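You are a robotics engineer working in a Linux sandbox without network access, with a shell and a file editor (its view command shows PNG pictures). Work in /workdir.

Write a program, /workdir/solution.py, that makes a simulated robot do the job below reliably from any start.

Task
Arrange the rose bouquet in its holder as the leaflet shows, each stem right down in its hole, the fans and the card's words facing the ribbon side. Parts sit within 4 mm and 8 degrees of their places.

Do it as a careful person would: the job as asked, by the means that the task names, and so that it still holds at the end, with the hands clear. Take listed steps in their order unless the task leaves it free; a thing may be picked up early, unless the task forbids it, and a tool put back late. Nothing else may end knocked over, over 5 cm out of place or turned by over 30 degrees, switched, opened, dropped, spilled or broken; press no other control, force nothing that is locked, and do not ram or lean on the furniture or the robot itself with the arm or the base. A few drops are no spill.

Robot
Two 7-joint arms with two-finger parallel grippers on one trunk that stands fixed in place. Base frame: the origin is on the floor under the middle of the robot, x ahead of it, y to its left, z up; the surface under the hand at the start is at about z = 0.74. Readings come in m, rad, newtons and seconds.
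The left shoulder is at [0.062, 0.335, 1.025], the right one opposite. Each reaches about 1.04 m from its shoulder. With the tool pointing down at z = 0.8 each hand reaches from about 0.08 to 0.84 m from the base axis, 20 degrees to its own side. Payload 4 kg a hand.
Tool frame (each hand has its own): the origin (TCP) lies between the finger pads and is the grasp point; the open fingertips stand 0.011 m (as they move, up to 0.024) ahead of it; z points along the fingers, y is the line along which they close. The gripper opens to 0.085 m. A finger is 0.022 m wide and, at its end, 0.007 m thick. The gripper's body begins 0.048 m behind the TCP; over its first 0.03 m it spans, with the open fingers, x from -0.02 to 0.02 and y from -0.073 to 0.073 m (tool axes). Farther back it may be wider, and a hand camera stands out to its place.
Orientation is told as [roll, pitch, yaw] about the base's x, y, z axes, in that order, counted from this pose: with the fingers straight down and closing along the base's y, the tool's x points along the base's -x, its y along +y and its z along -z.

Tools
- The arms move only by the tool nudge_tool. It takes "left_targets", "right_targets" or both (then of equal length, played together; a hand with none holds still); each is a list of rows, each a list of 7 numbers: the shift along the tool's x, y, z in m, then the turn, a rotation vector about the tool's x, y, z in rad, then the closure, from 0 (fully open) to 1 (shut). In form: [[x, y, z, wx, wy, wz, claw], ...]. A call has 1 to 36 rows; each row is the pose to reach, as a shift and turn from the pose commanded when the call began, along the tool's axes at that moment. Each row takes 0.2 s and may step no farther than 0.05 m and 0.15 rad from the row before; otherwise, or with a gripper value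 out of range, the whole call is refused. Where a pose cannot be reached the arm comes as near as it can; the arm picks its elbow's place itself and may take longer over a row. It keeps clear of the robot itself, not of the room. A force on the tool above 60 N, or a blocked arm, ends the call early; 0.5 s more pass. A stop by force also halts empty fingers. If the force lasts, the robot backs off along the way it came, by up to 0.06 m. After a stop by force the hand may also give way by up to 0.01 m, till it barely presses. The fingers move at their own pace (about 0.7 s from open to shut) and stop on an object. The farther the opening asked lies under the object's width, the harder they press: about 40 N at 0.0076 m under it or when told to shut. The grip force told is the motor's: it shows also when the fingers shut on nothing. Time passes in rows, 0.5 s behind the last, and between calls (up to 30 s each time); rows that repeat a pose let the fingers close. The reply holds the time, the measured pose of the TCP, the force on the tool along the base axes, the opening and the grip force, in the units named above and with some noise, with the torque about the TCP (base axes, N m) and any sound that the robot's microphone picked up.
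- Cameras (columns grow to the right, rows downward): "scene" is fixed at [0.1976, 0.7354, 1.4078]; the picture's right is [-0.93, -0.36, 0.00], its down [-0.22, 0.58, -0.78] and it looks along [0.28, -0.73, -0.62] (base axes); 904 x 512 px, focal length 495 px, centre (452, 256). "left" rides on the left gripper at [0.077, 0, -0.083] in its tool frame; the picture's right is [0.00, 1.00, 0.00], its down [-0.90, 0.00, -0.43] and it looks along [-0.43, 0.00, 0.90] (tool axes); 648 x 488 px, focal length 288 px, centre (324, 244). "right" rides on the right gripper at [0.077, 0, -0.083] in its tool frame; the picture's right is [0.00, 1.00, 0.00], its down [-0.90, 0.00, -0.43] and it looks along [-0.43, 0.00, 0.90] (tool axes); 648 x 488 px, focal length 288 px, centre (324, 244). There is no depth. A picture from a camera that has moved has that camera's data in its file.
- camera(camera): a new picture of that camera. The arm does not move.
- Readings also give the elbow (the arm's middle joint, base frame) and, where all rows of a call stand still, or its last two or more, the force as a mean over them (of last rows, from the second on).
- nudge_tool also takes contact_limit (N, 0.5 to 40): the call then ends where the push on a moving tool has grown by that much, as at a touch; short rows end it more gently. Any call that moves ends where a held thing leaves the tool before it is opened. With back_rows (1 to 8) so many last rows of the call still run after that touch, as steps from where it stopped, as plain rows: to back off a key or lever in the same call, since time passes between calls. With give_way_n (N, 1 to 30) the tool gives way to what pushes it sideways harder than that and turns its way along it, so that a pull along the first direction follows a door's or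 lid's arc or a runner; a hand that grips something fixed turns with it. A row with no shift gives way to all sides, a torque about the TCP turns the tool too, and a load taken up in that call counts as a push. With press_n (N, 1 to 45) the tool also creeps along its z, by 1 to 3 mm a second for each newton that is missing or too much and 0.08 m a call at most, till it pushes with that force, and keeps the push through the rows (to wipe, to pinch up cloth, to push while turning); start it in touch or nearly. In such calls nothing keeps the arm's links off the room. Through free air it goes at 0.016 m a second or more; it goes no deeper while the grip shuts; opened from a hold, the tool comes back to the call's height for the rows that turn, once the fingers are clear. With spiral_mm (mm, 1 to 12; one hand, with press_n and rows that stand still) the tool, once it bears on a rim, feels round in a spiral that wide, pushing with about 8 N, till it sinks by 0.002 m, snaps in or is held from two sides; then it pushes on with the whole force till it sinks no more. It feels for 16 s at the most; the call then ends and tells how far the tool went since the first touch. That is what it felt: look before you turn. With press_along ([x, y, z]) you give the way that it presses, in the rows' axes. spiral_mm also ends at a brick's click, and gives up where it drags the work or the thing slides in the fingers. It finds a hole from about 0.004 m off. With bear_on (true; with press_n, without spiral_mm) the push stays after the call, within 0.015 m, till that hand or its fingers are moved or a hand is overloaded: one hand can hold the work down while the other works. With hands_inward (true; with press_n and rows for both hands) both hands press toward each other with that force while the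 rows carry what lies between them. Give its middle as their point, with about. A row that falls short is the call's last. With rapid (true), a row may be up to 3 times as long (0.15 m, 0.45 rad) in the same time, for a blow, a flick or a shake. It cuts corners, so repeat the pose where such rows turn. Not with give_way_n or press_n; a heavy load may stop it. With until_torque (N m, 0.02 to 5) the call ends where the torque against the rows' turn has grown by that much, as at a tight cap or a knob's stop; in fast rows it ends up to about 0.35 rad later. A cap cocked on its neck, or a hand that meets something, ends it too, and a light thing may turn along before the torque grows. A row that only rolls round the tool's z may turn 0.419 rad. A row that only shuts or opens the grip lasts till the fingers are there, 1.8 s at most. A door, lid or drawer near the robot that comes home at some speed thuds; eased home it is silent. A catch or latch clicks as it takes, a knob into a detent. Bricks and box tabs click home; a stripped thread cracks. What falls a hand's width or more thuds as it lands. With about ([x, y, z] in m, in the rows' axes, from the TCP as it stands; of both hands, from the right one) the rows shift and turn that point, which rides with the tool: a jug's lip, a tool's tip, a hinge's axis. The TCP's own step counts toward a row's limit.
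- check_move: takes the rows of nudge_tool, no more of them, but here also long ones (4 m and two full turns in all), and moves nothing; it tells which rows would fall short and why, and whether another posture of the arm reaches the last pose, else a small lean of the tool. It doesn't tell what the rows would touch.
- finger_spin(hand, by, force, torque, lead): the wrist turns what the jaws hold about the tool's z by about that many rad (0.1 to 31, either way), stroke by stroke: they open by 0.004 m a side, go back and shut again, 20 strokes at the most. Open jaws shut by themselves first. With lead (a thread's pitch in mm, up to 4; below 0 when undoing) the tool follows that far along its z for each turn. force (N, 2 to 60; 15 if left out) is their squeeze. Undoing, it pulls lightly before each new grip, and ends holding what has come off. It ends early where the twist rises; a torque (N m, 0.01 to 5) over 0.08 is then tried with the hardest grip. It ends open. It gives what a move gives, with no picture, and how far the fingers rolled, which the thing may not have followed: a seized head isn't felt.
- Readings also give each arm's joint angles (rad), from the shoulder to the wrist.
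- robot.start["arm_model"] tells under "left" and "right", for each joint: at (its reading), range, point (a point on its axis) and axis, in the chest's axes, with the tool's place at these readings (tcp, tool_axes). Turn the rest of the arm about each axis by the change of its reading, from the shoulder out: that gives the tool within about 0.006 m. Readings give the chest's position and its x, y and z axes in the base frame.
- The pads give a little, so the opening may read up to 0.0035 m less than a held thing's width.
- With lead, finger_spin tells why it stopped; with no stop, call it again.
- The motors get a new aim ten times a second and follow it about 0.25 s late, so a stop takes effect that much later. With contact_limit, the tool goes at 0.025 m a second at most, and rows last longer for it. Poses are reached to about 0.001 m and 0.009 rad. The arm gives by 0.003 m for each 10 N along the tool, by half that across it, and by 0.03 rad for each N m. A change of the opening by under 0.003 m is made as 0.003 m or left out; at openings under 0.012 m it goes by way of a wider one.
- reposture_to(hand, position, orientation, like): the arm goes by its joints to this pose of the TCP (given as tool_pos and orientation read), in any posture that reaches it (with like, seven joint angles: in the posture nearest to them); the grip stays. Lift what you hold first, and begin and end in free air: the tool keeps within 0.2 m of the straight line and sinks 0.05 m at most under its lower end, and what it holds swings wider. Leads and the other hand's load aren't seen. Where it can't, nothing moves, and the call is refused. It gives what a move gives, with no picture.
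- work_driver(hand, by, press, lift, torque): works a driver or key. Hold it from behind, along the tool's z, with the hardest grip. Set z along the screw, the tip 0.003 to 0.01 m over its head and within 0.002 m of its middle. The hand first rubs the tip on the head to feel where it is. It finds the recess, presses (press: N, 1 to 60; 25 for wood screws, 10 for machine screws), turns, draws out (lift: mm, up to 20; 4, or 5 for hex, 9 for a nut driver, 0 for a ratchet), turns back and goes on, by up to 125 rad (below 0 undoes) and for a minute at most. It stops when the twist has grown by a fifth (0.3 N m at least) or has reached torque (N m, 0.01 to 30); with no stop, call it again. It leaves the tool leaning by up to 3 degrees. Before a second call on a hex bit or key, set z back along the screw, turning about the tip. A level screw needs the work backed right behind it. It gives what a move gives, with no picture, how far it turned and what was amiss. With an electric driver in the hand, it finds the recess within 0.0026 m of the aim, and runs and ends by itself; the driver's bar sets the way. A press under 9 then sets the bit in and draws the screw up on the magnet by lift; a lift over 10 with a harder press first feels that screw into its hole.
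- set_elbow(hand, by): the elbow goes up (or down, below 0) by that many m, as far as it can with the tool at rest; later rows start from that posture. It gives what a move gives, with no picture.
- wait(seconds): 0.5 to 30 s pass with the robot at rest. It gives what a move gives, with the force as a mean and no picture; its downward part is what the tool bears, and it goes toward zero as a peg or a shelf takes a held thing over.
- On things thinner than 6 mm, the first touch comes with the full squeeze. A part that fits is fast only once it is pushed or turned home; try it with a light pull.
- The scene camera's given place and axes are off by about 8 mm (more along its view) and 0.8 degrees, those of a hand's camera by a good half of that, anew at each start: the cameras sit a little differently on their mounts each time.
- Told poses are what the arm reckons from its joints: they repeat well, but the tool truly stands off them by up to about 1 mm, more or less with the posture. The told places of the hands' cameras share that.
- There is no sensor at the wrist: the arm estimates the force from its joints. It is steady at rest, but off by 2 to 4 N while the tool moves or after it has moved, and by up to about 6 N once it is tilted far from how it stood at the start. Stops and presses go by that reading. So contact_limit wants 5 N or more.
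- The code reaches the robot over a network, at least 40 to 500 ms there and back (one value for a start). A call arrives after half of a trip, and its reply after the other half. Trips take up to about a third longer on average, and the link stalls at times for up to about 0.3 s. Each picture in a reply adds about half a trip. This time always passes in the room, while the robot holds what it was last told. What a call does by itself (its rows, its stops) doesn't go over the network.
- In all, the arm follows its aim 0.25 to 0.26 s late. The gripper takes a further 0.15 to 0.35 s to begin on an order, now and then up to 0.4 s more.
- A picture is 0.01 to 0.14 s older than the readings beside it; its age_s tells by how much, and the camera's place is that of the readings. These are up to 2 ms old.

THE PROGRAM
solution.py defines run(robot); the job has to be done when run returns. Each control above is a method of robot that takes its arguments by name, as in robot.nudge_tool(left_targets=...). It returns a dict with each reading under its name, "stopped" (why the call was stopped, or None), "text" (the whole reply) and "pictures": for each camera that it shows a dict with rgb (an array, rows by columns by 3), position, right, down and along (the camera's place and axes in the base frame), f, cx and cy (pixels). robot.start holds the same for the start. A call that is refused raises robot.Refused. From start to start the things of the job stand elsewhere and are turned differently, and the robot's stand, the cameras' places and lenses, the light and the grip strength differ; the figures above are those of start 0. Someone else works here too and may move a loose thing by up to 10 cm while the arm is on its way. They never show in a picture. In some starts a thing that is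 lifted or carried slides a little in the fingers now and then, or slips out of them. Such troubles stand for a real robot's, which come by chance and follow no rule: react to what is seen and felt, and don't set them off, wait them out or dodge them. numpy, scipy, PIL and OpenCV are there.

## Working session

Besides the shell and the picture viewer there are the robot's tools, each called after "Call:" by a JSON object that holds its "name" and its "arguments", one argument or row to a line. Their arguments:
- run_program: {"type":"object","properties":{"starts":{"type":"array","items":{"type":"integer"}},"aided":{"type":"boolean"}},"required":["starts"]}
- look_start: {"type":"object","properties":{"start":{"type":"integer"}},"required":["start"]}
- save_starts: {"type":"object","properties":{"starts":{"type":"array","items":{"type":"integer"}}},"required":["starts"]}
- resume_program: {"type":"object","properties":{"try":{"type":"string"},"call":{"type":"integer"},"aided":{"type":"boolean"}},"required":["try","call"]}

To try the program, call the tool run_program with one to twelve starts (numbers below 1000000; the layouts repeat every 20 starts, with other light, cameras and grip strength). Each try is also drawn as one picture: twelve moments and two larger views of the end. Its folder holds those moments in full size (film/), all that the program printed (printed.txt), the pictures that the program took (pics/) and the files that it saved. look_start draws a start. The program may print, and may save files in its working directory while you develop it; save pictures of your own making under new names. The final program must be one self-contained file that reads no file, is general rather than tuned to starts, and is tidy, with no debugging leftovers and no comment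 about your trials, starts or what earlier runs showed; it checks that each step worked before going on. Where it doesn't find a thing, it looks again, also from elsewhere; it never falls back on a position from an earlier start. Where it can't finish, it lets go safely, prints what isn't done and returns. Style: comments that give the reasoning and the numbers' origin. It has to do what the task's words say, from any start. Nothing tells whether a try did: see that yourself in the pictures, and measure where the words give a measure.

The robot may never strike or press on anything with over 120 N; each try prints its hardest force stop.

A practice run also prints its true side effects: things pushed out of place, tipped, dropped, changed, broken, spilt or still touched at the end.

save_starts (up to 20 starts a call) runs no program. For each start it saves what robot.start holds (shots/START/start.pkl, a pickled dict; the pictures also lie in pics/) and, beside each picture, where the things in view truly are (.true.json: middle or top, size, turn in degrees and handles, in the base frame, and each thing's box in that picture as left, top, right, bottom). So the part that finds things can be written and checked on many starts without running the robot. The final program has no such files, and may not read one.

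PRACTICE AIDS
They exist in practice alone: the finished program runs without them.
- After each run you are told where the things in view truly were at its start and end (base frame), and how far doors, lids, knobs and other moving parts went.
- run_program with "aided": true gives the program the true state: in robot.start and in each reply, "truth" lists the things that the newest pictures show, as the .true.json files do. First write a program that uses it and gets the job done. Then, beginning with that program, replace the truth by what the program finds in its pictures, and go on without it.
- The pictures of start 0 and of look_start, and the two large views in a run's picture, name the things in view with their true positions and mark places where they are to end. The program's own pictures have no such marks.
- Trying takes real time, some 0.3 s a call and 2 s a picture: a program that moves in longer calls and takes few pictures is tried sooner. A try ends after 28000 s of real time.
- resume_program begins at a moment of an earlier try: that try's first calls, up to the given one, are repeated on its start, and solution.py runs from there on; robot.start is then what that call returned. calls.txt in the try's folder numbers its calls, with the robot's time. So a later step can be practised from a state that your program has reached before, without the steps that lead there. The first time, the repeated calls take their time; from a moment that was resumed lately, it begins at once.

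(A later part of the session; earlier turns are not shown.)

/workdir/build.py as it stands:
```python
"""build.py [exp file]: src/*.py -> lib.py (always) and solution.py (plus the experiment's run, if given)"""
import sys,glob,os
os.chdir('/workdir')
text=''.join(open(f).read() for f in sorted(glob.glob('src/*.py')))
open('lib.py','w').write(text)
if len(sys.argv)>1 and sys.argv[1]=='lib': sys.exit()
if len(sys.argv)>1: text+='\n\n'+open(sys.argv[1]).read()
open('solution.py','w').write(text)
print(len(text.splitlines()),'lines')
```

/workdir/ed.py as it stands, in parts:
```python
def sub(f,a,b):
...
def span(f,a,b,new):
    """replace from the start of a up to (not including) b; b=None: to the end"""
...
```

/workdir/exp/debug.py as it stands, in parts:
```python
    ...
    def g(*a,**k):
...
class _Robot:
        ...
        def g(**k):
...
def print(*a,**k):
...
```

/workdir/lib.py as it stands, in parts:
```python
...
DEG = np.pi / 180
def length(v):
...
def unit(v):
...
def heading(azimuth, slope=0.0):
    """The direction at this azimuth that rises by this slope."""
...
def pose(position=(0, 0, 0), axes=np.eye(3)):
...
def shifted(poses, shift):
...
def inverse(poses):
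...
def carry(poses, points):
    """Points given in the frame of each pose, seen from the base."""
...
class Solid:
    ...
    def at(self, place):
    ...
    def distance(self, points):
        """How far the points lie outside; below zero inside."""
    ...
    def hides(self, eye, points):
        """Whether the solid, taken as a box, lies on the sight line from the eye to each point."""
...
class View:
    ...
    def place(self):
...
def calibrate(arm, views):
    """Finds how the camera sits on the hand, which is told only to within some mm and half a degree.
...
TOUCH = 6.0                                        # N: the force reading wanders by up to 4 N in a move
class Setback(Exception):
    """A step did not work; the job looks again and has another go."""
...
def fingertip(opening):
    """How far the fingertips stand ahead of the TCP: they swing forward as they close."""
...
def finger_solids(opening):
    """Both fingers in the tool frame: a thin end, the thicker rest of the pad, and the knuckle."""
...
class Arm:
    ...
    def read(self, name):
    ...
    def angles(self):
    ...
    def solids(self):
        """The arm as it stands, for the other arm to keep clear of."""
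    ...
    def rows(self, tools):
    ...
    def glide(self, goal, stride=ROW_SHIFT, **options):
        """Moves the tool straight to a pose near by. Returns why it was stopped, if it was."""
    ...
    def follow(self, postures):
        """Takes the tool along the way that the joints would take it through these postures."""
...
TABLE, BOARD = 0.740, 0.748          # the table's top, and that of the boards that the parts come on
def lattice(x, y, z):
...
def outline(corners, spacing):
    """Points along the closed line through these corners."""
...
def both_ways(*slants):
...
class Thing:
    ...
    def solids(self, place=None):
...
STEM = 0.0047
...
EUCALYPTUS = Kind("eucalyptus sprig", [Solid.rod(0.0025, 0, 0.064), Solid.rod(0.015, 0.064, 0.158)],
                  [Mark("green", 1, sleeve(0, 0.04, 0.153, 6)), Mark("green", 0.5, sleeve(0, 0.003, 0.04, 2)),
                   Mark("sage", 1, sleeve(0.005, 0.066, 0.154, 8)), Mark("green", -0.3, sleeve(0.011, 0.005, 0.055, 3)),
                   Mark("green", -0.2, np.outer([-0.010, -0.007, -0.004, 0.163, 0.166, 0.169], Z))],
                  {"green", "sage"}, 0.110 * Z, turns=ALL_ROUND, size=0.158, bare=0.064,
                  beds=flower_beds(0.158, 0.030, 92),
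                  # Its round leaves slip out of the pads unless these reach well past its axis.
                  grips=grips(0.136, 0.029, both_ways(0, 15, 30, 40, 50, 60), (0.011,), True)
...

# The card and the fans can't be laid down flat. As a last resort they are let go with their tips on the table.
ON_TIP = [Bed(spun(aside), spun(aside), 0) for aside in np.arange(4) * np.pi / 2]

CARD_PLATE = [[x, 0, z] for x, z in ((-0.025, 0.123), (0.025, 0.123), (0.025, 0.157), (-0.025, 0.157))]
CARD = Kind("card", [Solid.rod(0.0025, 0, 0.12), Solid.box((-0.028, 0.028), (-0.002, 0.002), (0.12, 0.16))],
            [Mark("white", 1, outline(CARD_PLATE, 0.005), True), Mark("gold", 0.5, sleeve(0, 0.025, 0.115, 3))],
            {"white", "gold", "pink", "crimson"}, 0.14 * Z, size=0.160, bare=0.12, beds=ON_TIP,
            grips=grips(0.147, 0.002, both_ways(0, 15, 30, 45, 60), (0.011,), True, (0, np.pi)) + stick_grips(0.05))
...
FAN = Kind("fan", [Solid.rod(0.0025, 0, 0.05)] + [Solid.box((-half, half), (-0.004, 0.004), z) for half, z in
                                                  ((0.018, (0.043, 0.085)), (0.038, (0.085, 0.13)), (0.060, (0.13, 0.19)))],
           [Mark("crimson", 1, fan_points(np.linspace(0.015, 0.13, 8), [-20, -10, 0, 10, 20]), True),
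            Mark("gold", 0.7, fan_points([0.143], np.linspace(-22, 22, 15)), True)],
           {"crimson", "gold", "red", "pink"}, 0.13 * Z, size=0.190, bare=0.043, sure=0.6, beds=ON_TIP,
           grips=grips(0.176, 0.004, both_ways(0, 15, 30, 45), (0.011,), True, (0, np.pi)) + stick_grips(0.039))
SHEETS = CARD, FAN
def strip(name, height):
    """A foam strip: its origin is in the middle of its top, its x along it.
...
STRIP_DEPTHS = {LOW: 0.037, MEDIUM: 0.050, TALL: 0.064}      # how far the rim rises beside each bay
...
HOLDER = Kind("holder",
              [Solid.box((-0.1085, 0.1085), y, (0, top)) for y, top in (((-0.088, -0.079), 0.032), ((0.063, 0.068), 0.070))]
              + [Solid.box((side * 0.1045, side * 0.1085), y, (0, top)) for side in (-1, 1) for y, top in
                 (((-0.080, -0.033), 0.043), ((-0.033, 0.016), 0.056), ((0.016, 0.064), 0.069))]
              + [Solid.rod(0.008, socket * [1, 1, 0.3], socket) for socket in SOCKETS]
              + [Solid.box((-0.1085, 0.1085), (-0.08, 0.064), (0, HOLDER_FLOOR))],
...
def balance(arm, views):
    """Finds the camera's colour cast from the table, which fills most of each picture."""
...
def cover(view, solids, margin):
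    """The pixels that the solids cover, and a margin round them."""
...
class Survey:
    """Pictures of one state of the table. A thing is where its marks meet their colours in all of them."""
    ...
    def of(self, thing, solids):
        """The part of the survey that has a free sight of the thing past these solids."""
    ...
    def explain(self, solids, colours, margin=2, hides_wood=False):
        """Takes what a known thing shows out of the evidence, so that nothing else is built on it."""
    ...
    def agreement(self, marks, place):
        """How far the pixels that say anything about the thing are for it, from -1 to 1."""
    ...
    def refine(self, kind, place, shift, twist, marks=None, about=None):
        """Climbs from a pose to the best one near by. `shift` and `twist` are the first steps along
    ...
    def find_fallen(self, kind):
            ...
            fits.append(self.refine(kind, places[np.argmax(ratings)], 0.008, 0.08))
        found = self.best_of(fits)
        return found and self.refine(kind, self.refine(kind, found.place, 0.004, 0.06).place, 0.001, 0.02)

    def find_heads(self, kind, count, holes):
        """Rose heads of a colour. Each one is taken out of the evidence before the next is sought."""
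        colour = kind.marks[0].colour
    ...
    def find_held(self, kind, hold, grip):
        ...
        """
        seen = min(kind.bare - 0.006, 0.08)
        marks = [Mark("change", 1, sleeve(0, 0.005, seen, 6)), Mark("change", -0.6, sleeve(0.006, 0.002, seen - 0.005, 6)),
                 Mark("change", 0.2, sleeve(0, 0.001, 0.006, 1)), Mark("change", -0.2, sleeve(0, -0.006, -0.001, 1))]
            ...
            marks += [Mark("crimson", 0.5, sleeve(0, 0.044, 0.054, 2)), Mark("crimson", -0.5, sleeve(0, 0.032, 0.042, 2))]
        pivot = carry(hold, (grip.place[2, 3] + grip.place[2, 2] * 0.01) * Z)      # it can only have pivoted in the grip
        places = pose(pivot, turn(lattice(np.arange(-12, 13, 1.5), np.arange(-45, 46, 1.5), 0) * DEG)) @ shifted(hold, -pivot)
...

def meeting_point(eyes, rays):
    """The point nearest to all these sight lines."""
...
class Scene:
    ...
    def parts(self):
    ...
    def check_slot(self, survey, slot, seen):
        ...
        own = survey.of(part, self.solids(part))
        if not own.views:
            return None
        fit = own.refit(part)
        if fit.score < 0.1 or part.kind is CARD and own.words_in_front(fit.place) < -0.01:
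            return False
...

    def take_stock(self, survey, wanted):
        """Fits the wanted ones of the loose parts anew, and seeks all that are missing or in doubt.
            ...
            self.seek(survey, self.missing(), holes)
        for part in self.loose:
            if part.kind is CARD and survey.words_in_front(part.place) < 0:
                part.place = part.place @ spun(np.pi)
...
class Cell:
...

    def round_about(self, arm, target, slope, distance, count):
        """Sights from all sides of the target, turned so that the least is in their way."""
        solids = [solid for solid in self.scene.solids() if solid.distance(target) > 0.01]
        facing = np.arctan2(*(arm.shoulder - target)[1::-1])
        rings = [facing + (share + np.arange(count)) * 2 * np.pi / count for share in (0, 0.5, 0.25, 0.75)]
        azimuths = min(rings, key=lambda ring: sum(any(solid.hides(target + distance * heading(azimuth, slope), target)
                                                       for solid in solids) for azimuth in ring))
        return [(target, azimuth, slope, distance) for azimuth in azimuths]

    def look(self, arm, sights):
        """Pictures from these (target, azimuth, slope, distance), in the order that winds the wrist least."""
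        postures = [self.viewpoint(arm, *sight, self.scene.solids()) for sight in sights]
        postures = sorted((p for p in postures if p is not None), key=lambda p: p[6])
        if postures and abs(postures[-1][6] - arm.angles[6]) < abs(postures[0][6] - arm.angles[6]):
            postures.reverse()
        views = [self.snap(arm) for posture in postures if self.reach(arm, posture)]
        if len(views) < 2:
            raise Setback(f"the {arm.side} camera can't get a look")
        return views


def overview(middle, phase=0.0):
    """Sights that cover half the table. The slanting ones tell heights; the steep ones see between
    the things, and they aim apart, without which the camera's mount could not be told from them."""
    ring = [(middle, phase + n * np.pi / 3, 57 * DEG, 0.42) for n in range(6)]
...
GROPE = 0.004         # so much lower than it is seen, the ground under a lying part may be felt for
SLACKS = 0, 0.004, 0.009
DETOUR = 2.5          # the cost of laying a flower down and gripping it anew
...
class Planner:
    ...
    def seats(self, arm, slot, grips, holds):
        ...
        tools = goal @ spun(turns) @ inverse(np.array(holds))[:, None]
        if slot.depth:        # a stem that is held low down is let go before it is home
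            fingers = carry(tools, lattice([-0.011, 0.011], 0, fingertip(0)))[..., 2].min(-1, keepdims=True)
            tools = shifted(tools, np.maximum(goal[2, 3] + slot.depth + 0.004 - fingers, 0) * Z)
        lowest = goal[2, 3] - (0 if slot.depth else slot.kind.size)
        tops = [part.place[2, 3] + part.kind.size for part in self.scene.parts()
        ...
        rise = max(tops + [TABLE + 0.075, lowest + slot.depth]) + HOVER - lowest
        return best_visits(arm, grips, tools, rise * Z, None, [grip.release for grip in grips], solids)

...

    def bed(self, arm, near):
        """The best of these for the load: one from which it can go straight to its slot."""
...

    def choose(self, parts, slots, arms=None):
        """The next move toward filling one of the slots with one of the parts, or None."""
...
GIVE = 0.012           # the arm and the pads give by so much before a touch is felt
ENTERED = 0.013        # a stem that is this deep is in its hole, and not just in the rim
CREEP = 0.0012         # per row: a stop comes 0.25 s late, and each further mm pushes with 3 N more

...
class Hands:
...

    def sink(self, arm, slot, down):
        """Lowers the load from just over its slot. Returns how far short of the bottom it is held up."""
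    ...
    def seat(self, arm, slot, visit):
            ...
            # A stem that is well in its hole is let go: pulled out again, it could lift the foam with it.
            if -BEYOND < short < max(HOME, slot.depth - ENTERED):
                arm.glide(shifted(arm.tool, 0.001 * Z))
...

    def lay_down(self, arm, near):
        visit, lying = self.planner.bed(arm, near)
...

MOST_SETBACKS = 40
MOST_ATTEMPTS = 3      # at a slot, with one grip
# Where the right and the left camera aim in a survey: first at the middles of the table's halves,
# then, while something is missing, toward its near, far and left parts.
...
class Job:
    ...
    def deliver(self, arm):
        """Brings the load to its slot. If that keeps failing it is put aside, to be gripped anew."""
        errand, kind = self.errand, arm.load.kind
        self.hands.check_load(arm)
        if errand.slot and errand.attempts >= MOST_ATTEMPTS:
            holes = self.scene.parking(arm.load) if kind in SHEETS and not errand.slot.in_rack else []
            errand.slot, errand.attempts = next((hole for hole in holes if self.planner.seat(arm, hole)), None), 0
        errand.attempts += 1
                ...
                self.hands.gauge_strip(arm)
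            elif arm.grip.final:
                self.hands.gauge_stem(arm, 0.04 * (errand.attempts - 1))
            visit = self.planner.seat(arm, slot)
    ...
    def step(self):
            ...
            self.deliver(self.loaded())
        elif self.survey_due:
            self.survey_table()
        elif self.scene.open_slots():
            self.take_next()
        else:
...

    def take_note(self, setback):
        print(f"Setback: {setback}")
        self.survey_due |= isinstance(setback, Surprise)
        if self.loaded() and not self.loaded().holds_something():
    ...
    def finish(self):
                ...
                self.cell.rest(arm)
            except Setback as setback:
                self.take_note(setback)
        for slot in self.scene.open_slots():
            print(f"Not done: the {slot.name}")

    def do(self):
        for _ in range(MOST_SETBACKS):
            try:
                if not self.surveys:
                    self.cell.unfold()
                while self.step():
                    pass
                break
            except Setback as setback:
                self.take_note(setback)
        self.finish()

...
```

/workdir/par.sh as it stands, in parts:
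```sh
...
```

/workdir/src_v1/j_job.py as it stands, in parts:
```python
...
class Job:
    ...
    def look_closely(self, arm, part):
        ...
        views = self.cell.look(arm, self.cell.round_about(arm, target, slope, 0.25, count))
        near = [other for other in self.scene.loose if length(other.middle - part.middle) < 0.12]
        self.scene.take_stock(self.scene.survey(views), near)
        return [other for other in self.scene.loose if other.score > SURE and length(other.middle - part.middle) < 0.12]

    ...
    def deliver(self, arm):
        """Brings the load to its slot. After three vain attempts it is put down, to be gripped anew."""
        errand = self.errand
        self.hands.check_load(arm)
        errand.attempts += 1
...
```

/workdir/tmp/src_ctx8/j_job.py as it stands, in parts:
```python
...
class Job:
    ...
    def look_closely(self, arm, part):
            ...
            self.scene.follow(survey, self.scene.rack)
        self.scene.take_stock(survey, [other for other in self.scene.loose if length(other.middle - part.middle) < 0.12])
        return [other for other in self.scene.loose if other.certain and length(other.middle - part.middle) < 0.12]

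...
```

View /workdir/tmp/a.png

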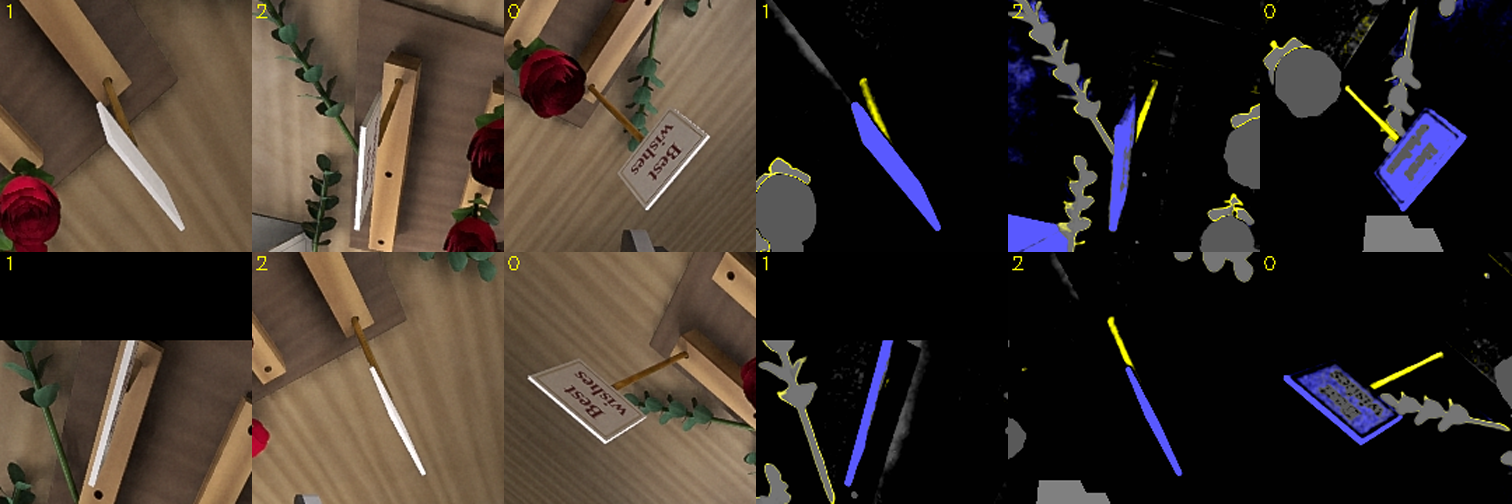

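```bash
cd /workdir; cat > c7.py <<'EOF'
from crop import *
def ol(i): return outline([[x,0,z] for x,z in ((-0.028+i,0.12+i),(0.028-i,0.12+i),(0.028-i,0.16-i),(-0.028+i,0.16-i))],0.006)
VAR={'old':CARD.marks[0].points,'1.2+6':np.vstack([ol(0.0012),ol(0.006)]),'1.5+5.5':np.vstack([ol(0.0015),ol(0.0055)]),'5.5':ol(0.0055)}
for name in sys.argv[1:]:
    R=Run(name); rows=[]
    for d in R.all('stock')[1:]:
        cell=R.cell(d); sc=cell.scene; cards=[t for t in sc.loose if t.kind is CARD and t.standing]
        if not cards or len(d['views'])>6: continue
        card=cards[0]; V=R.of(d)
        if min(length(v.eye-card.middle) for v in V)>0.25: continue
        own=sc.survey(V).of(card,sc.solids(card))
        if len(own.views)<2: continue
        r=[]
        for k,p in VAR.items():
            CARD.marks[0].points=p; f=own.refit(card); r.append(f.score)
        rows.append(r)
        if len(rows)>=8: break
    if rows: print(name,len(rows),'min',np.min(rows,0).round(2),'mean',np.mean(rows,0).round(2),flush=True)
EOF
./par.sh c7.py 021_start100 021_start101 021_start102 021_start103 021_start104 021_start105 022_start106 022_start107 022_start108 022_start109 022_start120 022_start122
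```

```text
021_start100 4 min [0.6  0.56 0.59 0.75] mean [0.74 0.68 0.7  0.79]
021_start101 5 min [0.76 0.76 0.76 0.76] mean [0.83 0.83 0.83 0.84]
021_start103 3 min [0.74 0.56 0.61 0.74] mean [0.8  0.7  0.71 0.84]
021_start104 7 min [0.72 0.65 0.68 0.72] mean [0.83 0.79 0.8  0.84]
021_start105 8 min [0.7  0.7  0.71 0.75] mean [0.85 0.85 0.86 0.86]
022_start106 3 min [0.33 0.21 0.2  0.39] mean [0.55 0.52 0.51 0.67]
022_start107 8 min [-0.88 -0.88 -0.88 -0.88] mean [-0.03 -0.04 -0.03 -0.02]
022_start108 6 min [0.63 0.63 0.63 0.64] mean [0.82 0.81 0.81 0.82]
022_start109 6 min [0.16 0.16 0.16 0.16] mean [0.68 0.65 0.67 0.68]
022_start120 7 min [0.72 0.68 0.68 0.74] mean [0.83 0.82 0.82 0.84]
022_start122 5 min [0.6  0.21 0.28 0.7 ] mean [0.8  0.71 0.72 0.82]
```

```bash
cd /workdir; python3 - <<'EOF'
from ed import *
# card marks, sprig grips
sub('d','''CARD_PLATE = [[x, 0, z] for x, z in ((-0.025, 0.123), (0.025, 0.123), (0.025, 0.157), (-0.025, 0.157))]
CARD''','''# The card is blank between its words and the line that frames them.
CARD_MARGIN = [[x, 0, z] for x, z in ((-0.0225, 0.1255), (0.0225, 0.1255), (0.0225, 0.1545), (-0.0225, 0.1545))]
CARD''')
sub('d','outline(CARD_PLATE, 0.005)','outline(CARD_MARGIN, 0.005)')
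span('d','''                  # Its round leaves slip''','''

# The card and the fans can't''','''                  # Its round leaves hold well only in pads that run along them, so it is rather taken by the stem.
                  grips=grips(0.136, 0.029, [0], (0.011,), True)
                  + grips(0.045, STEM, both_ways(62, 70, 78), (0.006, 0.003), True, cost=-0.4)
                  + grips(0.136, 0.031, both_ways(15), (0.011,), True, cost=1)
                  + grips(0.136, 0.033, both_ways(30, 45, 60), (0.011,), True, cost=4)
                  + [grip for height in (0.02, 0.045) for grip in grips(height, STEM, both_ways(65, 90, 115), (0.006, 0.003), False, cost=0.3)]
                  + [grip for height in (0.085, 0.11, 0.13) for grip in grips(height, 0.034, both_ways(65, 90, 115), (0.012, 0.008), False, cost=2.5)])''')
# finding
sub('e','''        found = self.best_of(fits)
        return found and self.refine(kind, self.refine(kind, found.place, 0.004, 0.06).place, 0.001, 0.02)
''','''        found = self.best_of(fits)
        found = found and self.refine(kind, self.refine(kind, found.place, 0.004, 0.06).place, 0.001, 0.02)
        # Much that is white or red could pass for the sheet, but has no gold in the right place.
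        return found if found and self.agreement(kind.marks[1:], found.place) > 0.25 else None
''')
sub('e','''        seen = min(kind.bare - 0.006, 0.08)
''','''        gripped = grip.place[2, 3] + grip.place[2, 2] * (fingertip(grip.width) - 0.011)
        seen = min(kind.bare - 0.006, gripped - 0.012, 0.08)
''')
sub('e','''carry(hold, (grip.place[2, 3] + grip.place[2, 2] * 0.01) * Z)      #''','''carry(hold, gripped * Z)      #''')
sub('f','''        if not own.views:
            return None
        fit = own.refit(part)
''','''        facing = [abs(unit(view.eye - part.middle) @ part.place[:3, 1]) for view in own.views]
        if not own.views or part.kind in SHEETS and max(facing) < 0.3:
            return None
        fit = own.refit(part)
''')
span('f','    def take_stock(','        for part in self.loose:\n            if part.kind is CARD','''    def take_stock(self, survey, wanted, kinds=None):
        """Fits the wanted ones of the loose parts anew, and seeks those that are missing or in doubt: all,
        or those of these kinds. Each part that is settled is taken out of the evidence for the next."""
        holes = survey.holes() if any(slot.kind in STRIPS for slot in self.open_slots()) else None
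        survey.explain(self.holder.solids()[:-1 if self.slots[2].part else None], HOLDER.colours)
        for part in self.parts():
            if part.certain and part not in wanted:
                survey.explain(part.solids(), part.kind.colours, 1)
        for part in sorted(wanted, key=lambda part: (not part.standing, part.kind in ROSES, -part.score)):
            own = survey.of(part, self.solids(part))
            if len(own.views) > 1 and part.kind in STRIPS:
                part.score = 0
            elif len(own.views) > 1:
                fit = own.refit(part, self.heads(part))
                if fit.certain:
                    part.place, part.score = fit.place, fit.score
                elif fit.score < 0.1 or not part.standing:      # one in a hole may just show poorly
                    part.score = fit.score
            if part.certain:
                survey.explain(part.solids(), part.kind.colours, 0)
        missing = collections.Counter(kind for kind in self.missing().elements() if not kinds or kind in kinds)
        if missing:
            self.seek(survey, missing, holes)
''')
# looking
span('g','    def round_about(','\n\ndef overview','''    def round_about(self, arm, target, slope, distance, count):
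        """Sights from all sides of the target, turned so that the least is in their way."""
        solids = [solid for solid in self.scene.solids() if solid.distance(target) > 0.01]
        facing = np.arctan2(*(arm.shoulder - target)[1::-1])
        rings = [facing + (share + np.arange(count)) * 2 * np.pi / count for share in (0, 0.5, 0.25, 0.75)]
        azimuths = min(rings, key=lambda ring: sum(any(solid.hides(target + distance * heading(azimuth, slope), target)
                                                       for solid in solids) for azimuth in ring))
        return [(target, azimuth, slope, distance) for azimuth in azimuths]

    def look(self, arm, sights):
        """Pictures from these (target, azimuth, slope, distance), in the order that winds the wrist least.
        If the arm can't get two of them, the other one helps."""
        views = []
        for looker in (arm, self.other(arm)):
            postures = [self.viewpoint(looker, *sight, self.scene.solids()) for sight in sights]
            postures = sorted((p for p in postures if p is not None), key=lambda p: p[6])
            if postures and abs(postures[-1][6] - looker.angles[6]) < abs(postures[0][6] - looker.angles[6]):
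                postures.reverse()
            views += [self.snap(looker) for posture in postures if self.reach(looker, posture)]
            if len(views) > 1:
                return views
        raise Setback("neither camera can get a look")
''')
sub('j','''        self.scene.take_stock(survey, [other for other in self.scene.loose if length(other.middle - part.middle) < 0.12])
''','''        near = [other for other in self.scene.loose if length(other.middle - part.middle) < 0.12]
        self.scene.take_stock(survey, near, {other.kind for other in near})
''')
EOF
grep -n "calibrate(arm, own)" -B4 -A4 src/j_job.py
```

```text
40-            self.surveys += 1
41-            for arm, aim in zip(self.arms, aims):
42-                own = self.cell.look(arm, overview(np.r_[aim, TABLE + 0.04], phase))
43-                if not self.scene.holder:
44:                    calibrate(arm, own)
45-                    balance(arm, own)
46-                views += own
47-            self.scene.find_furniture(views)
48-            self.scene.take_stock(self.scene.survey(views), list(self.scene.loose))
```

```bash
cd /workdir; python3 - <<'EOF'
from ed import *
sub('j','''                own = self.cell.look(arm, overview(np.r_[aim, TABLE + 0.04], phase))
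                if not self.scene.holder:
                    calibrate(arm, own)
                    balance(arm, own)
                views += own
''','''                views += self.cell.look(arm, overview(np.r_[aim, TABLE + 0.04], phase))
                if not self.scene.holder:
                    calibrate(arm, [view for view in views if view.arm is arm])
                    balance(arm, [view for view in views if view.arm is arm])
''')
sub('e','''def meeting_point(''','''def likeness(before, after, mask):
    """How alike two pictures are within a mask, up to 1. They may be 8 pixels apart: 3 mm at the fingers."""
    greys = [np.log(view.rgb.sum(2, dtype=np.float32) + 30) for view in (before, after)]
    first, second = (cv2.GaussianBlur(grey, (0, 0), 1.5) - cv2.GaussianBlur(grey, (0, 0), 5) for grey in greys)
    inner = np.s_[8:-8, 8:-8]
    return np.nanmax(cv2.matchTemplate(second, first[inner], cv2.TM_CCORR_NORMED, mask=mask[inner].astype(np.float32)))


def meeting_point(''')
span('i','    def sink(','    def lay_down','''    def slid(self, arm, before):
        """Whether the top of the load has moved in the fingers since this picture of its own hand."""
        after = self.cell.snap(arm)
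        fingers = [solid.at(arm.tool) for solid in finger_solids(arm.width)]
        return likeness(before, after, cover(after, arm.load.solids(arm.tool @ arm.hold)[-1:], 0) & ~cover(after, fingers, 8)) < 0.45

    def sink(self, arm, slot, down, early):
        """Lowers the load from just over its slot until the bottom is felt, or to so far short of it. Returns how
        far short it is held up, or minus infinity if it is not where it is thought to be.

        A flower that is held by its head or leaves may slide in the fingers before a touch is felt. If a picture
        shows that on the first stretch, the stem is on the rim; if only later, it has reached the bottom.
        """
        def lower(height, stride, limit):
            return arm.glide(shifted(down, height * Z), stride, contact_limit=limit)

        before, lowest = slot.depth and arm.grip.width > STEM and self.cell.snap(arm), early or -BEYOND - GIVE
        touched = lower((slot.depth or STRIP_DEPTHS[slot.kind]) - ENTERED - 0.002, CREEP, TOUCH)
        if before and self.slid(arm, before):
            return -np.inf
        touched = touched or lower(lowest, 1.5 * CREEP, TOUCH + 1)
        if touched and early + HOME < (arm.tool - down)[2, 3] < slot.depth - ENTERED:      # it rubs in its hole
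            touched = lower(lowest, CREEP, 2 * TOUCH)
        self.check_load(arm)
        short = (arm.tool - down)[2, 3]
        if early or touched and short > -BEYOND:
            return short
        return 0.0 if before and self.slid(arm, before) else -np.inf

    def seat(self, arm, slot, visit):
        """Sets the load into its slot. Where it meets the rim, it is lifted and tried a little aside:
        sliding it over the foam would turn it in the fingers."""
        base = self.scene.base(slot)
        self.cell.begin(arm, visit)
        self.check_load(arm)
        if self.scene.follow(Survey([self.cell.snap(arm)]), base):
            raise Setback(f"the {base.kind.name} is no longer where it was seen")
        planned = visit.tool @ arm.hold
        place = pose(self.scene.goal(slot)[:3, 3], planned[:3, :3])
        early = round((planned - place)[2, 3], 3)
        over = ((slot.depth or STRIP_DEPTHS[slot.kind]) + 0.007) * Z
        for number, aside in enumerate([0 * Z] + (ring(0.0025, 6) + ring(0.0045, 5) if slot.depth else ring(0.0015, 4))):
            if not slot.depth:
                self.gauge_strip(arm)
            down = shifted(place @ inverse(arm.hold), aside)
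            if not number and self.feel(arm, shifted(down, over), 0) > 0.005:
                break
            arm.glide(shifted(down, over))
            short = self.sink(arm, slot, down, early)
            # A stem that is well in its hole is let go: pulled out again, it could lift the foam with it.
            if 0 < short + BEYOND and short < max(HOME, slot.depth - ENTERED):
                arm.glide(shifted(arm.tool, 0.001 * Z))
                return replace(self.let_go(arm, visit), place=place, standing=True, score=1.0)
            arm.glide(shifted(arm.tool, (over - (arm.tool - down)[:3, 3]) * Z), 0.004)
            if short < 0:
                break
        arm.glide(shifted(visit.tool, visit.way_in), 0.005)
        raise Setback(f"the {slot.name} did not go down")

''')
sub('i','if 0 < short + BEYOND and short < max(HOME, slot.depth - ENTERED):','if -BEYOND < short < max(HOME, slot.depth - ENTERED):')
sub('i','''ENTERED = 0.013        # a stem that is this deep is in its hole, and not just in the rim
''','')
sub('h','''SLACKS = 0,''','''ENTERED = 0.013       # a stem that is this deep is in its hole, and not just in the rim
SLACKS = 0,''')
sub('h','''        if slot.depth:        # a stem that is held low down is let go before it is home
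            fingers = carry(tools, lattice([-0.011, 0.011], 0, fingertip(0)))[..., 2].min(-1, keepdims=True)
            tools = shifted(tools, np.maximum(goal[2, 3] + slot.depth + 0.004 - fingers, 0) * Z)
''','''        surcharge = 0.0
        if slot.depth:        # a stem that is held low down is let go before it is home
            fingers = carry(tools, lattice([-0.011, 0.011], 0, fingertip(0)))[..., 2].min(-1)
            early = np.maximum(goal[2, 3] + slot.depth + 0.004 - fingers, 0)
            tools, surcharge = shifted(tools, early[..., None] * Z), np.where(early < slot.depth - ENTERED - 0.002, 0, np.inf)
''')
sub('h','''rise * Z, None, [grip.release for grip in grips], solids)''','''rise * Z, None, [grip.release for grip in grips], solids, surcharge)''')
span('h','    def bed(self','    def choose(','''    def onward(self, part):
        """The best way for a part to go straight to one of the next slots of its kind, or None."""
        slots = [slot for slot in self.scene.open_slots() if slot.kind is part.kind]
        return self.direct([part], [slot for slot in slots if slot.step == slots[0].step])

    def bed(self, arm, near):
        """The best of these for the load: one from which it can go straight to its slot."""
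        best = np.inf, None, None
        for visit, part in self.beds(arm, arm.load.kind, arm.grip, arm.hold, near):
            onward = self.onward(part)
            best = min(best, (visit.cost + (onward.cost if onward else 10), visit, part), key=lambda option: option[0])
            if best[0] < DETOUR + 1:
                break
        return best[1:]

    def parking(self, part):
        """The holes of the rack in which a part could be stood, to be gripped anew. For a flower they must lead on."""
        holes = self.scene.parking(part) if part.kind.bare else []
        if part.kind in SHEETS:
            return holes
        onward = [self.onward(Thing(part.kind, self.scene.goal(hole), standing=True)) for hole in holes]
        return [hole for hole, plan in zip(holes, onward) if plan and plan.cost < DETOUR + 1]

    def laying(self, part, arms):
        """The best way to lay a part on the open table, or None."""
        plans = [Plan(arm, part, grip, pick, None, grip.cost + pick.cost + 2 * rank)
                 for rank, arm in enumerate(self.nearer_first(part.middle - 0.1 * Y, arms))
                 for grip, pick in self.picks(arm, part, part.kind.grips).items()]
        best = None
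        # A flower that is held from its top can't be laid flat.
        for plan in sorted(plans, key=lambda plan: plan.cost + 2 * (part.kind not in STRIPS and abs(plan.grip.place[2, 2]) > 0.8))[:8]:
            if not best or plan.cost < best.cost - 0.5:
                visit, _ = next(self.beds(plan.arm, part.kind, plan.grip, inverse(plan.grip.place), part.middle), (None, None))
                if visit and (not best or plan.cost + visit.cost < best.cost):
                    best = replace(plan, cost=plan.cost + visit.cost)
        return best

    def detour(self, part, arms):
        """The best way to move a part to where it can be gripped better, or is out of the way; or None.
        The rack is for what stands already, can't be laid down, or has been laid down to no avail."""
        plan = None if part.kind in SHEETS else self.laying(part, arms)
        if part.laid or part.standing or not plan:
            plan = self.direct([part], self.parking(part), arms) or plan
        return plan and replace(plan, cost=plan.cost + DETOUR * (1 + part.laid))

''')
sub('j','''            holes = self.scene.parking(arm.load) if kind in SHEETS and not errand.slot.in_rack else []
''','''            holes = [] if errand.slot.in_rack else self.planner.parking(arm.load)
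''')
sub('j','''        errand, kind = self.errand, arm.load.kind
''','''        errand = self.errand
''')
sub('j','''            elif arm.grip.final:
''','''            elif arm.grip.final or arm.grip.width > STEM:
''')
sub('j','''MOST_SETBACKS = 40
MOST_ATTEMPTS = 3 ''','''MOST_STEPS = 160       # the job takes 36 if each part can go straight to its slot
MOST_SETBACKS = 40
MOST_ATTEMPTS = 4 ''')
span('j','    def do(self)','\n\ndef run','''    def do(self):
        setbacks = 0
        for _ in range(MOST_STEPS):
            try:
                if setbacks >= MOST_SETBACKS or not self.step():
                    break
            except FAULTS as fault:
                setbacks += 1
                self.take_note(fault)
        self.finish()
''')
sub('j','''        elif self.survey_due:
            self.survey_table()''','''        elif self.survey_due:
            if not self.surveys:
                self.cell.unfold()
            self.survey_table()''')
sub('j','''            except Setback as setback:
                self.take_note(setback)
        for slot''','''            except FAULTS as fault:
                self.take_note(fault)
        for slot''')
sub('j','''    def take_note(self, setback):
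        print(f"Setback: {setback}")
        self.survey_due |= isinstance(setback, Surprise)''','''    def take_note(self, fault):
        print(f"Setback: {fault}")
        self.survey_due |= type(fault) is not Setback''')
sub('j','''# Where the right and the left camera aim''','''FAULTS = Setback, LookupError, ValueError, cv2.error      # the last three from a fit that has nothing to go by
# Where the right and the left camera aim''')
EOF
python3 build.py lib; (./par.sh t4.py $(seq 10 29)) 2>&1 | cut -c1-260
```

```text
Still running in the background as job /tmp/bash_jobs.1000/748ff5cc9ca3 (pid 9326).
```

```bash
cd /workdir; cat tmp/p1.txt tmp/p2.txt | sort | cut -c1-330; ps aux | grep t4.py | head -3
```

```text
10 re12_R60:2.2 ~re13_R-90:2.9 ~re14_sR-77:3.1 re14_R50:3.1 eu15_sR-70:2.2 68
11 ~re12_R-110:3.5 MISS MISS eu14_sL-70:2.1 ~eu13_sR-90:2.9 eu13_R-45:5.9 **fa4[(0,0,5),(0,0,5)] 100
12 pi14_R50:2.4 !pick re13_R-50:2.6 ~re12_sR-120:5.2 ~eu16_sR-90:2.9 eu16_R-45:5.9 146
13 ~pi13_R-110:2.6 wh14_R50:2.3 ~wh12_sR-90:3.2 wh12_R30:2.3 61
14 ~pi11_R90:3.2 ~wh13_sR-90:4.1 wh13_R30:2.2 re12_R50:2.3 ~re14_sR-77:3.1 re14_R-40:2.5 eu15_sL-62:2.5 71
15 ~pi14_R-90:2.6 pi14_R40:2.8 re12_R60:3.0 ~wh8_R-110:2.6 wh8_R40:2.0 ~wh9_sR77:3.5 wh9_R-30:2.0 ~re11_sR77:3.6 re11_R60:2.8 ~~ca5R0:2.7 ~re10_sR60:3.8 re10_R60:2.9 ~eu16_sR90:2.9 eu16_R-30:5.6 229
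16 ta0L-15:3.7 ~~wh10_R-75:3.1 ~pi11_sR-77:4.9 wh10_R-40:3.0 re14_R40:2.1 ~re12_sR77:3.5 ~eu15_R-90:5.8 eu15_R-30:5.6 149
17 ~re11_R-90:2.6 ~re13_sR-90:3.3 ~re10_sR90:3.8 ~re14_sR103:4.2 ~eu15_sR-90:3.5 !watch eu16_sL-70:4.1 135
18 ~pi12_R-90:2.8 ~wh11_sR60:3.9 wh11_R-30:2.3 re13_R60:2.2 ~eu15_sR-90:3.5 eu16_sR-78:2.3 71
19 ~wh11_sR77:3.1 wh11_R-50:3.3 ~~re12_sR-77:4.3 ~wh14_sR77:4.4 ~eu16_sR-90:4.8 ~eu16_sR65:5.9 190
20 ~re13_R-75:2.6 re13_R50:2.5 ~wh14_sR120:4.8 ~re11_R-90:3.9 ~re12_sR-103:4.3 87
21 wh9_R-30:2.3 wh10_R50:2.2 ~wh13_sR90:3.3 ~~eu15_sR-90:3.0 ~re11_sR90:3.2 ~eu16_sR90:2.9 ~eu16_sR65:5.7 fa3R30:2.0 165
22 !pick ~~re12_R60:4.6 ~wh11_sR77:6.7 wh11_R-40:3.0 ~re13_sR77:3.2 eu15_sR78:2.8 ~eu16_sR90:3.1 ~eu16_sR65:5.8 183
23 pi12_R50:2.8 wh13_R50:2.4 ~wh11_sR60:3.6 ~re14_sR-77:3.1 ~~eu16_sR-115:2.9 ~re10_R-110:5.2 re10_R-60:2.0 ~eu15_R90:5.5 ~fa4L-15:3.1 157
24 ~pi12_R-110:3.7 ~wh10_R90:2.6 re11_R60:2.5 ~re13_sR-77:3.5 ~eu15_sR90:2.9 66
25 pi14_L50:2.1 re13_R60:2.1 ~re12_sR-90:3.9 ~eu15_sR90:2.9 eu15_R-30:5.6 123
26 ~pi13_R-110:2.6 wh14_R40:2.1 ~wh10_sR-120:4.2 re11_R-30:3.3 eu16_sR78:3.9 ~eu15_sR115:3.4 79
28 ~pi13_R-110:2.6 pi13_R40:2.2 ~wh12_R-90:2.7 wh12_R-40:3.1 ~re14_sR120:4.3 74
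agent     9330  0.0  0.1   5260  4212 ?        S    06:51   0:00 /bin/bash ./par.sh t4.py 10 11 12 13 14 15 16 17 18 19 20 21 22 23 24 25 26 27 28 29
agent     9663  0.0  0.0   4320  2672 ?        S    07:11   0:00 grep t4.py
```

```bash
cd /workdir; kill -- -$(cat /tmp/bash_jobs.1000/748ff5cc9ca3/pid); python3 - <<'EOF'
from ed import *
sub('d','''                  + grips(0.045, STEM, both_ways(62, 70, 78), (0.006, 0.003), True, cost=-0.4)
''','''                  + grips(0.045, STEM, both_ways(62, 70, 78), (0.006,), True, cost=-0.4)
                  + grips(0.035, STEM, both_ways(45, 53), (0.005,), True, cost=0.5)
''')
EOF
python3 build.py lib; cat > c8.py <<'EOF'
from t4 import *
for k in map(int,sys.argv[1:]):
    cell,sc=setup(k); pl=Planner(cell); out=[]
    for a in (cell.left,cell.right): setq(a,cell.resting_posture(a))
    for s in sc.slots:
        if s.step<6: s.part=Thing(s.kind,sc.goal(s),1,True)
    sc.loose=[p for p in sc.loose if p.kind in (EUCALYPTUS,CARD,FAN)]
    gs=[g for g in EUCALYPTUS.grips if g.final]
    for s in sc.open_slots()[:2]:
        o=f'{sc.goal(s)[:2,3].round(2)}'
        for a in (cell.left,cell.right):
            v=pl.seats(a,s,gs,[inverse(g.place) for g in gs])
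            o+=' '+a.side[0].upper()+':'+','.join(sorted({f"{'s' if g.width==STEM else ''}{abs(slant(g))}" for g in v if v[g].cost<2}))
        out.append(o)
    print(k,'yaw',round(np.arctan2(sc.holder.place[1,0],sc.holder.place[0,0])/DEG),' | '.join(out),flush=True)
EOF
./par.sh c8.py $(seq 10 29)
```

```text
10 yaw -82 [0.45 0.09] L:0,15,30,45,60,s45,s53,s62,s70,s78 R:0,15,30,45,60 | [ 0.47 -0.09] L:0,15,30,45,60 R:0,15,30,45,60,s45,s53,s62,s70
11 yaw -5 [0.29 0.14] L:0,15,30,45,60,s70,s78 R:0,15,30,45,60 | [0.47 0.12] L:0,15,30,45,60,s45,s53,s62,s70,s78 R:0,15,30,45,60
12 yaw 7 [0.43 0.15] L:0,15,30,45,60,s70,s78 R:0,15,30,45,60 | [0.61 0.17] L:0,15,30,45,60 R:30,45,60
13 yaw -161 [0.53 0.03] L:0,15,30,45,60 R:0,15,30,45,60,s45,s53,s62,s70 | [ 0.36 -0.03] L:0,15,30,45,60 R:0,15,30,45,60,s45,s53,s62,s70,s78
14 yaw -89 [0.52 0.1 ] L:0,15,30,45,60,s62,s70,s78 R:15,30,45,60 | [ 0.52 -0.08] L:0,15,30,45,60 R:0,15,30,45,60,s45,s53,s62,s70,s78
15 yaw -98 [0.59 0.17] L:0,15,30,45,60 R:30,45,60 | [ 0.56 -0.01] L:0,15,30,45,60 R:0,15,30,45,60,s45,s53,s62,s70,s78
16 yaw -89 [0.57 0.08] L:0,15,30,45,60 R:15,30,45,60 | [ 0.57 -0.1 ] L:15,30,45,60 R:0,15,30,45,60,s45,s53,s62,s70
17 yaw -86 [0.54 0.15] L:0,15,30,45,60,s45,s53,s62,s70,s78 R:15,30,45,60 | [ 0.55 -0.03] L:0,15,30,45,60 R:0,15,30,45,60,s45,s53,s62,s70
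18 yaw -180 [ 0.54 -0.12] L:15,30,45,60 R:0,15,30,45,60,s45,s53,s62,s70,s78 | [ 0.36 -0.12] L:0,15,30,45,60 R:0,15,30,45,60,s70,s78
19 yaw -81 [0.57 0.12] L:0,15,30,45,60,s62,s70,s78 R:15,30,45,60 | [ 0.59 -0.06] L:15,30,45,60 R:0,15,30,45,60,s45,s53,s62,s70,s78
20 yaw 178 [ 0.53 -0.04] L:0,15,30,45,60 R:0,15,30,45,60,s45,s53,s62,s70 | [ 0.35 -0.03] L:0,15,30,45,60 R:0,15,30,45,60,s70,s78
21 yaw -110 [ 0.6  -0.01] L:15,30,45,60 R:15,30,45,60 | [ 0.54 -0.18] L:15,30,45,60 R:0,15,30,45,60,s45,s53,s62,s70,s78
22 yaw 116 [ 0.46 -0.13] L:0,15,30,45,60 R:0,15,30,45,60,s45,s53,s62,s70,s78 | [0.38 0.03] L:0,15,30,45,60 R:0,15,30,45,60
23 yaw -175 [ 0.64 -0.03] L:15,30,45,60 R:15,30,45,60,s45,s53,s62,s70 | [ 0.46 -0.05] L:0,15,30,45,60 R:0,15,30,45,60,s45,s53,s62,s70,s78
24 yaw -164 [ 0.49 -0.1 ] L:0,15,30,45,60 R:0,15,30,45,60,s45,s53,s62 | [ 0.31 -0.15] L:0,15,30,45,60 R:0,15,30,45,60,s62,s70,s78
25 yaw 7 [0.4  0.13] L:0,15,30,45,60,s70,s78 R:0,15,30,45,60 | [0.58 0.15] L:0,15,30,45,60 R:15,30,45,60
26 yaw -162 [ 0.62 -0.09] L:15,30,45,60 R:0,15,30,45,60,s45,s70,s78 | [ 0.45 -0.14] L:0,15,30,45,60 R:0,15,30,45,60,s45,s53,s62,s70,s78
27 yaw 164 [ 0.53 -0.13] L:15,30,45,60 R:0,15,30,45,60,s45,s53,s62,s70,s78 | [ 0.36 -0.08] L:0,15,30,45,60 R:0,15,30,45,60
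28 yaw 9 [0.36 0.09] L:0,15,30,45,60 R:0,15,30,45,60 | [0.54 0.12] L:0,15,30,45,60 R:15,30,45,60
29 yaw 3 [0.4  0.19] L:0,15,30,45,60,s45,s53,s62,s70,s78 R:0,15,30,45,60 | [0.57 0.2 ] L:0,15,30,45,60 R:30,45,60
```

```bash
cd /workdir; python3 - <<'EOF'
import re,glob
for f in sorted(glob.glob('runs/02[0-2]_*/trace.txt')):
    L=open(f).read().split('\n'); out=[]
    for i,l in enumerate(L):
        if '> pick euc' in l:
            ch=[x for x in L[:i] if '< choose' in x][-1]; m=re.search(r' t(\d+) .*slant (\S+) w(\S+).*-> (\w+)',ch)
            if not m or m[3]=='0.0047': continue
            ws=[]; ev=[]
            for x in L[i+1:i+80]:
                if '< choose' in x or '> survey' in x: break
                w=re.search(r' w([\d.]+) g(\d+)',x)
                if w and int(w[2])>25 and (not ws or abs(float(w[1])-ws[-1])>0.9): ws.append(float(w[1]))
                if 'let_go off' in x: ev.append('off'+re.search(r'\[.*\]',x)[0].split()[-1].strip(']'))
                if '< gauge_stem' in x: ev.append('g'+re.search(r'tilt (\[.*?\])',x)[1].replace('  ',' '))
                if '! SETBACK' in x: ev.append('SB')
            if m[4]!='LAY': out.append(f"t{m[1]} sl{m[2]} w{ws} {' '.join(ev)}")
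            else: out.append(f"L{m[2]}:{ws}")
    if out: print(f.split('/')[1],' | '.join(o for o in out if o[0]=='t'),' '.join(o for o in out if o[0]=='L')[:300])
EOF
```

```text
Traceback (most recent call last):
  File "<stdin>", line 6, in <module>
IndexError: list index out of range
```

```bash
cd /workdir; python3 - <<'EOF'
import re,glob
for f in sorted(glob.glob('runs/02[1-2]_*/trace.txt')):
    L=open(f).read().split('\n'); out=[]
    for i,l in enumerate(L):
        if '> pick euc' in l:
            ch=[x for x in L[:i] if '< choose' in x][-1]; m=re.search(r' t(\d+) .*slant (\S+) w(\S+).*-> (\w+)',ch)
            if not m or m[3]=='0.0047': continue
            ws=[]; ev=[]
            for x in L[i+1:i+80]:
                if '< choose' in x or '> survey' in x: break
                w=re.search(r' w([\d.]+) g(\d+)',x)
                if w and int(w[2])>25 and (not ws or abs(float(w[1])-ws[-1])>0.9): ws.append(float(w[1]))
                if 'let_go off' in x: ev.append('off'+re.search(r'\[(.*)\]',x)[1].split()[-1])
                if '< gauge_stem' in x: ev.append('g'+re.search(r'tilt (\[.*?\])',x)[1].replace('  ',' '))
                if '! SETBACK' in x: ev.append('SB')
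            if m[4]!='LAY': out.append(f"t{m[1]} sl{m[2]} w{ws} {' '.join(ev)}")
            else: out.append(f"L{m[2]}:{ws}")
    if out: print(f.split('/')[1],' | '.join(o for o in out if o[0]=='t'),' '.join(o for o in out if o[0]=='L')[:300])
EOF
```

```text
021_start101 t92 sl60 w[24.8] g[0.1 0.1] off-2.9 | t92 sl60 w[24.8] g[0.2 1.2] SB g[0.6 1.3] off-3.8 L90:[17.2] L-90:[22.4] L-90:[20.4] L-90:[22.4] L-90:[22.4] L-90:[30.4] L-90:[30.0] L-90:[29.6]
021_start104 t1 sl0 w[31.6, 29.6] g[-2.2 -0.7] SB g[-2. -0.5] SB g[-1.7 -0.8] SB off-1.1 | t93 sl-60 w[21.2] g[4.2 3.4] off-2.4 | t92 sl-60 w[25.2, 24.0] g[0.5 1.2] SB SB g[0.6 3.6] off-2.1 L-90:[19.6]
022_start106 t93 sl-60 w[24.8] g[-0.9 -0.5] off-1.3 L90:[25.3]
022_start107 t92 sl60 w[24.7] g[0.4 1.1] off-2.7 | t92 sl-40 w[24.4] g[0.4 2.1] off-0.9 L-90:[18.5, 17.2] L-115:[36.9] L115:[23.9, 16.9] L-90:[17.2] L-90:[22.4] L-90:[17.2] L-90:[17.2] L-90:[17.2] L-90:[17.2] L-90:[17.2] L-90:[17.2] L-90:[17.2] L-90:[17.2] L-90:[17.2] L-90:[17.2] L-90:[17.2] L-90:[17.2]
022_start108 t0 sl0 w[30.8] g[-2.1 0.2] off-0.2 | t1 sl15 w[26.8, 22.9, 21.6] g[-3.6 1.2] off13.8 | t96 sl15 w[24.5] g[ 2.6 -0.6] off13.1 | t93 sl60 w[24.5] g[ 0.7 -3.6] off1.8 L115:[25.9, 24.5]
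022_start109 t2 sl0 w[29.9] g[-1.4 0.2] off-3.2 | t93 sl60 w[24.4, 22.4] g[ 5.2 -0.7] off14.1 L-90:[25.5] L-90:[26.0] L-90:[28.9, 23.1] L-90:[23.1] L-90:[26.8] L-90:[25.5] L-90:[19.5] L-90:[22.4] L-90:[26.5] L-90:[22.4] L-90:[22.4] L-90:[22.9] L-90:[20.0, 17.7] L-90:[29.6] L-90:[29.1] L-90:[18.5] L-90:[26.0] L-90:[20.0] L90:[21.3] L-90:[22.4] L-90:[22.9] L-90:[22.9] L-90:[22.4] L-90:[22.4] L
022_start120 t4 sl0 w[] g[-2. -0.4] off-2.1 | t92 sl-60 w[] g[-2.4 1.5] off14. | t92 sl-50 w[] g[0. 2.5] off0.3 L90:[] L-90:[] L-90:[] L-90:[]
022_start122 t88 sl-60 w[22.5] g[ 1.1 -5.3] off-0.4 | t92 sl-50 w[24.4] g[0.8 2.7] off-1.5 L-90:[28.8]
```

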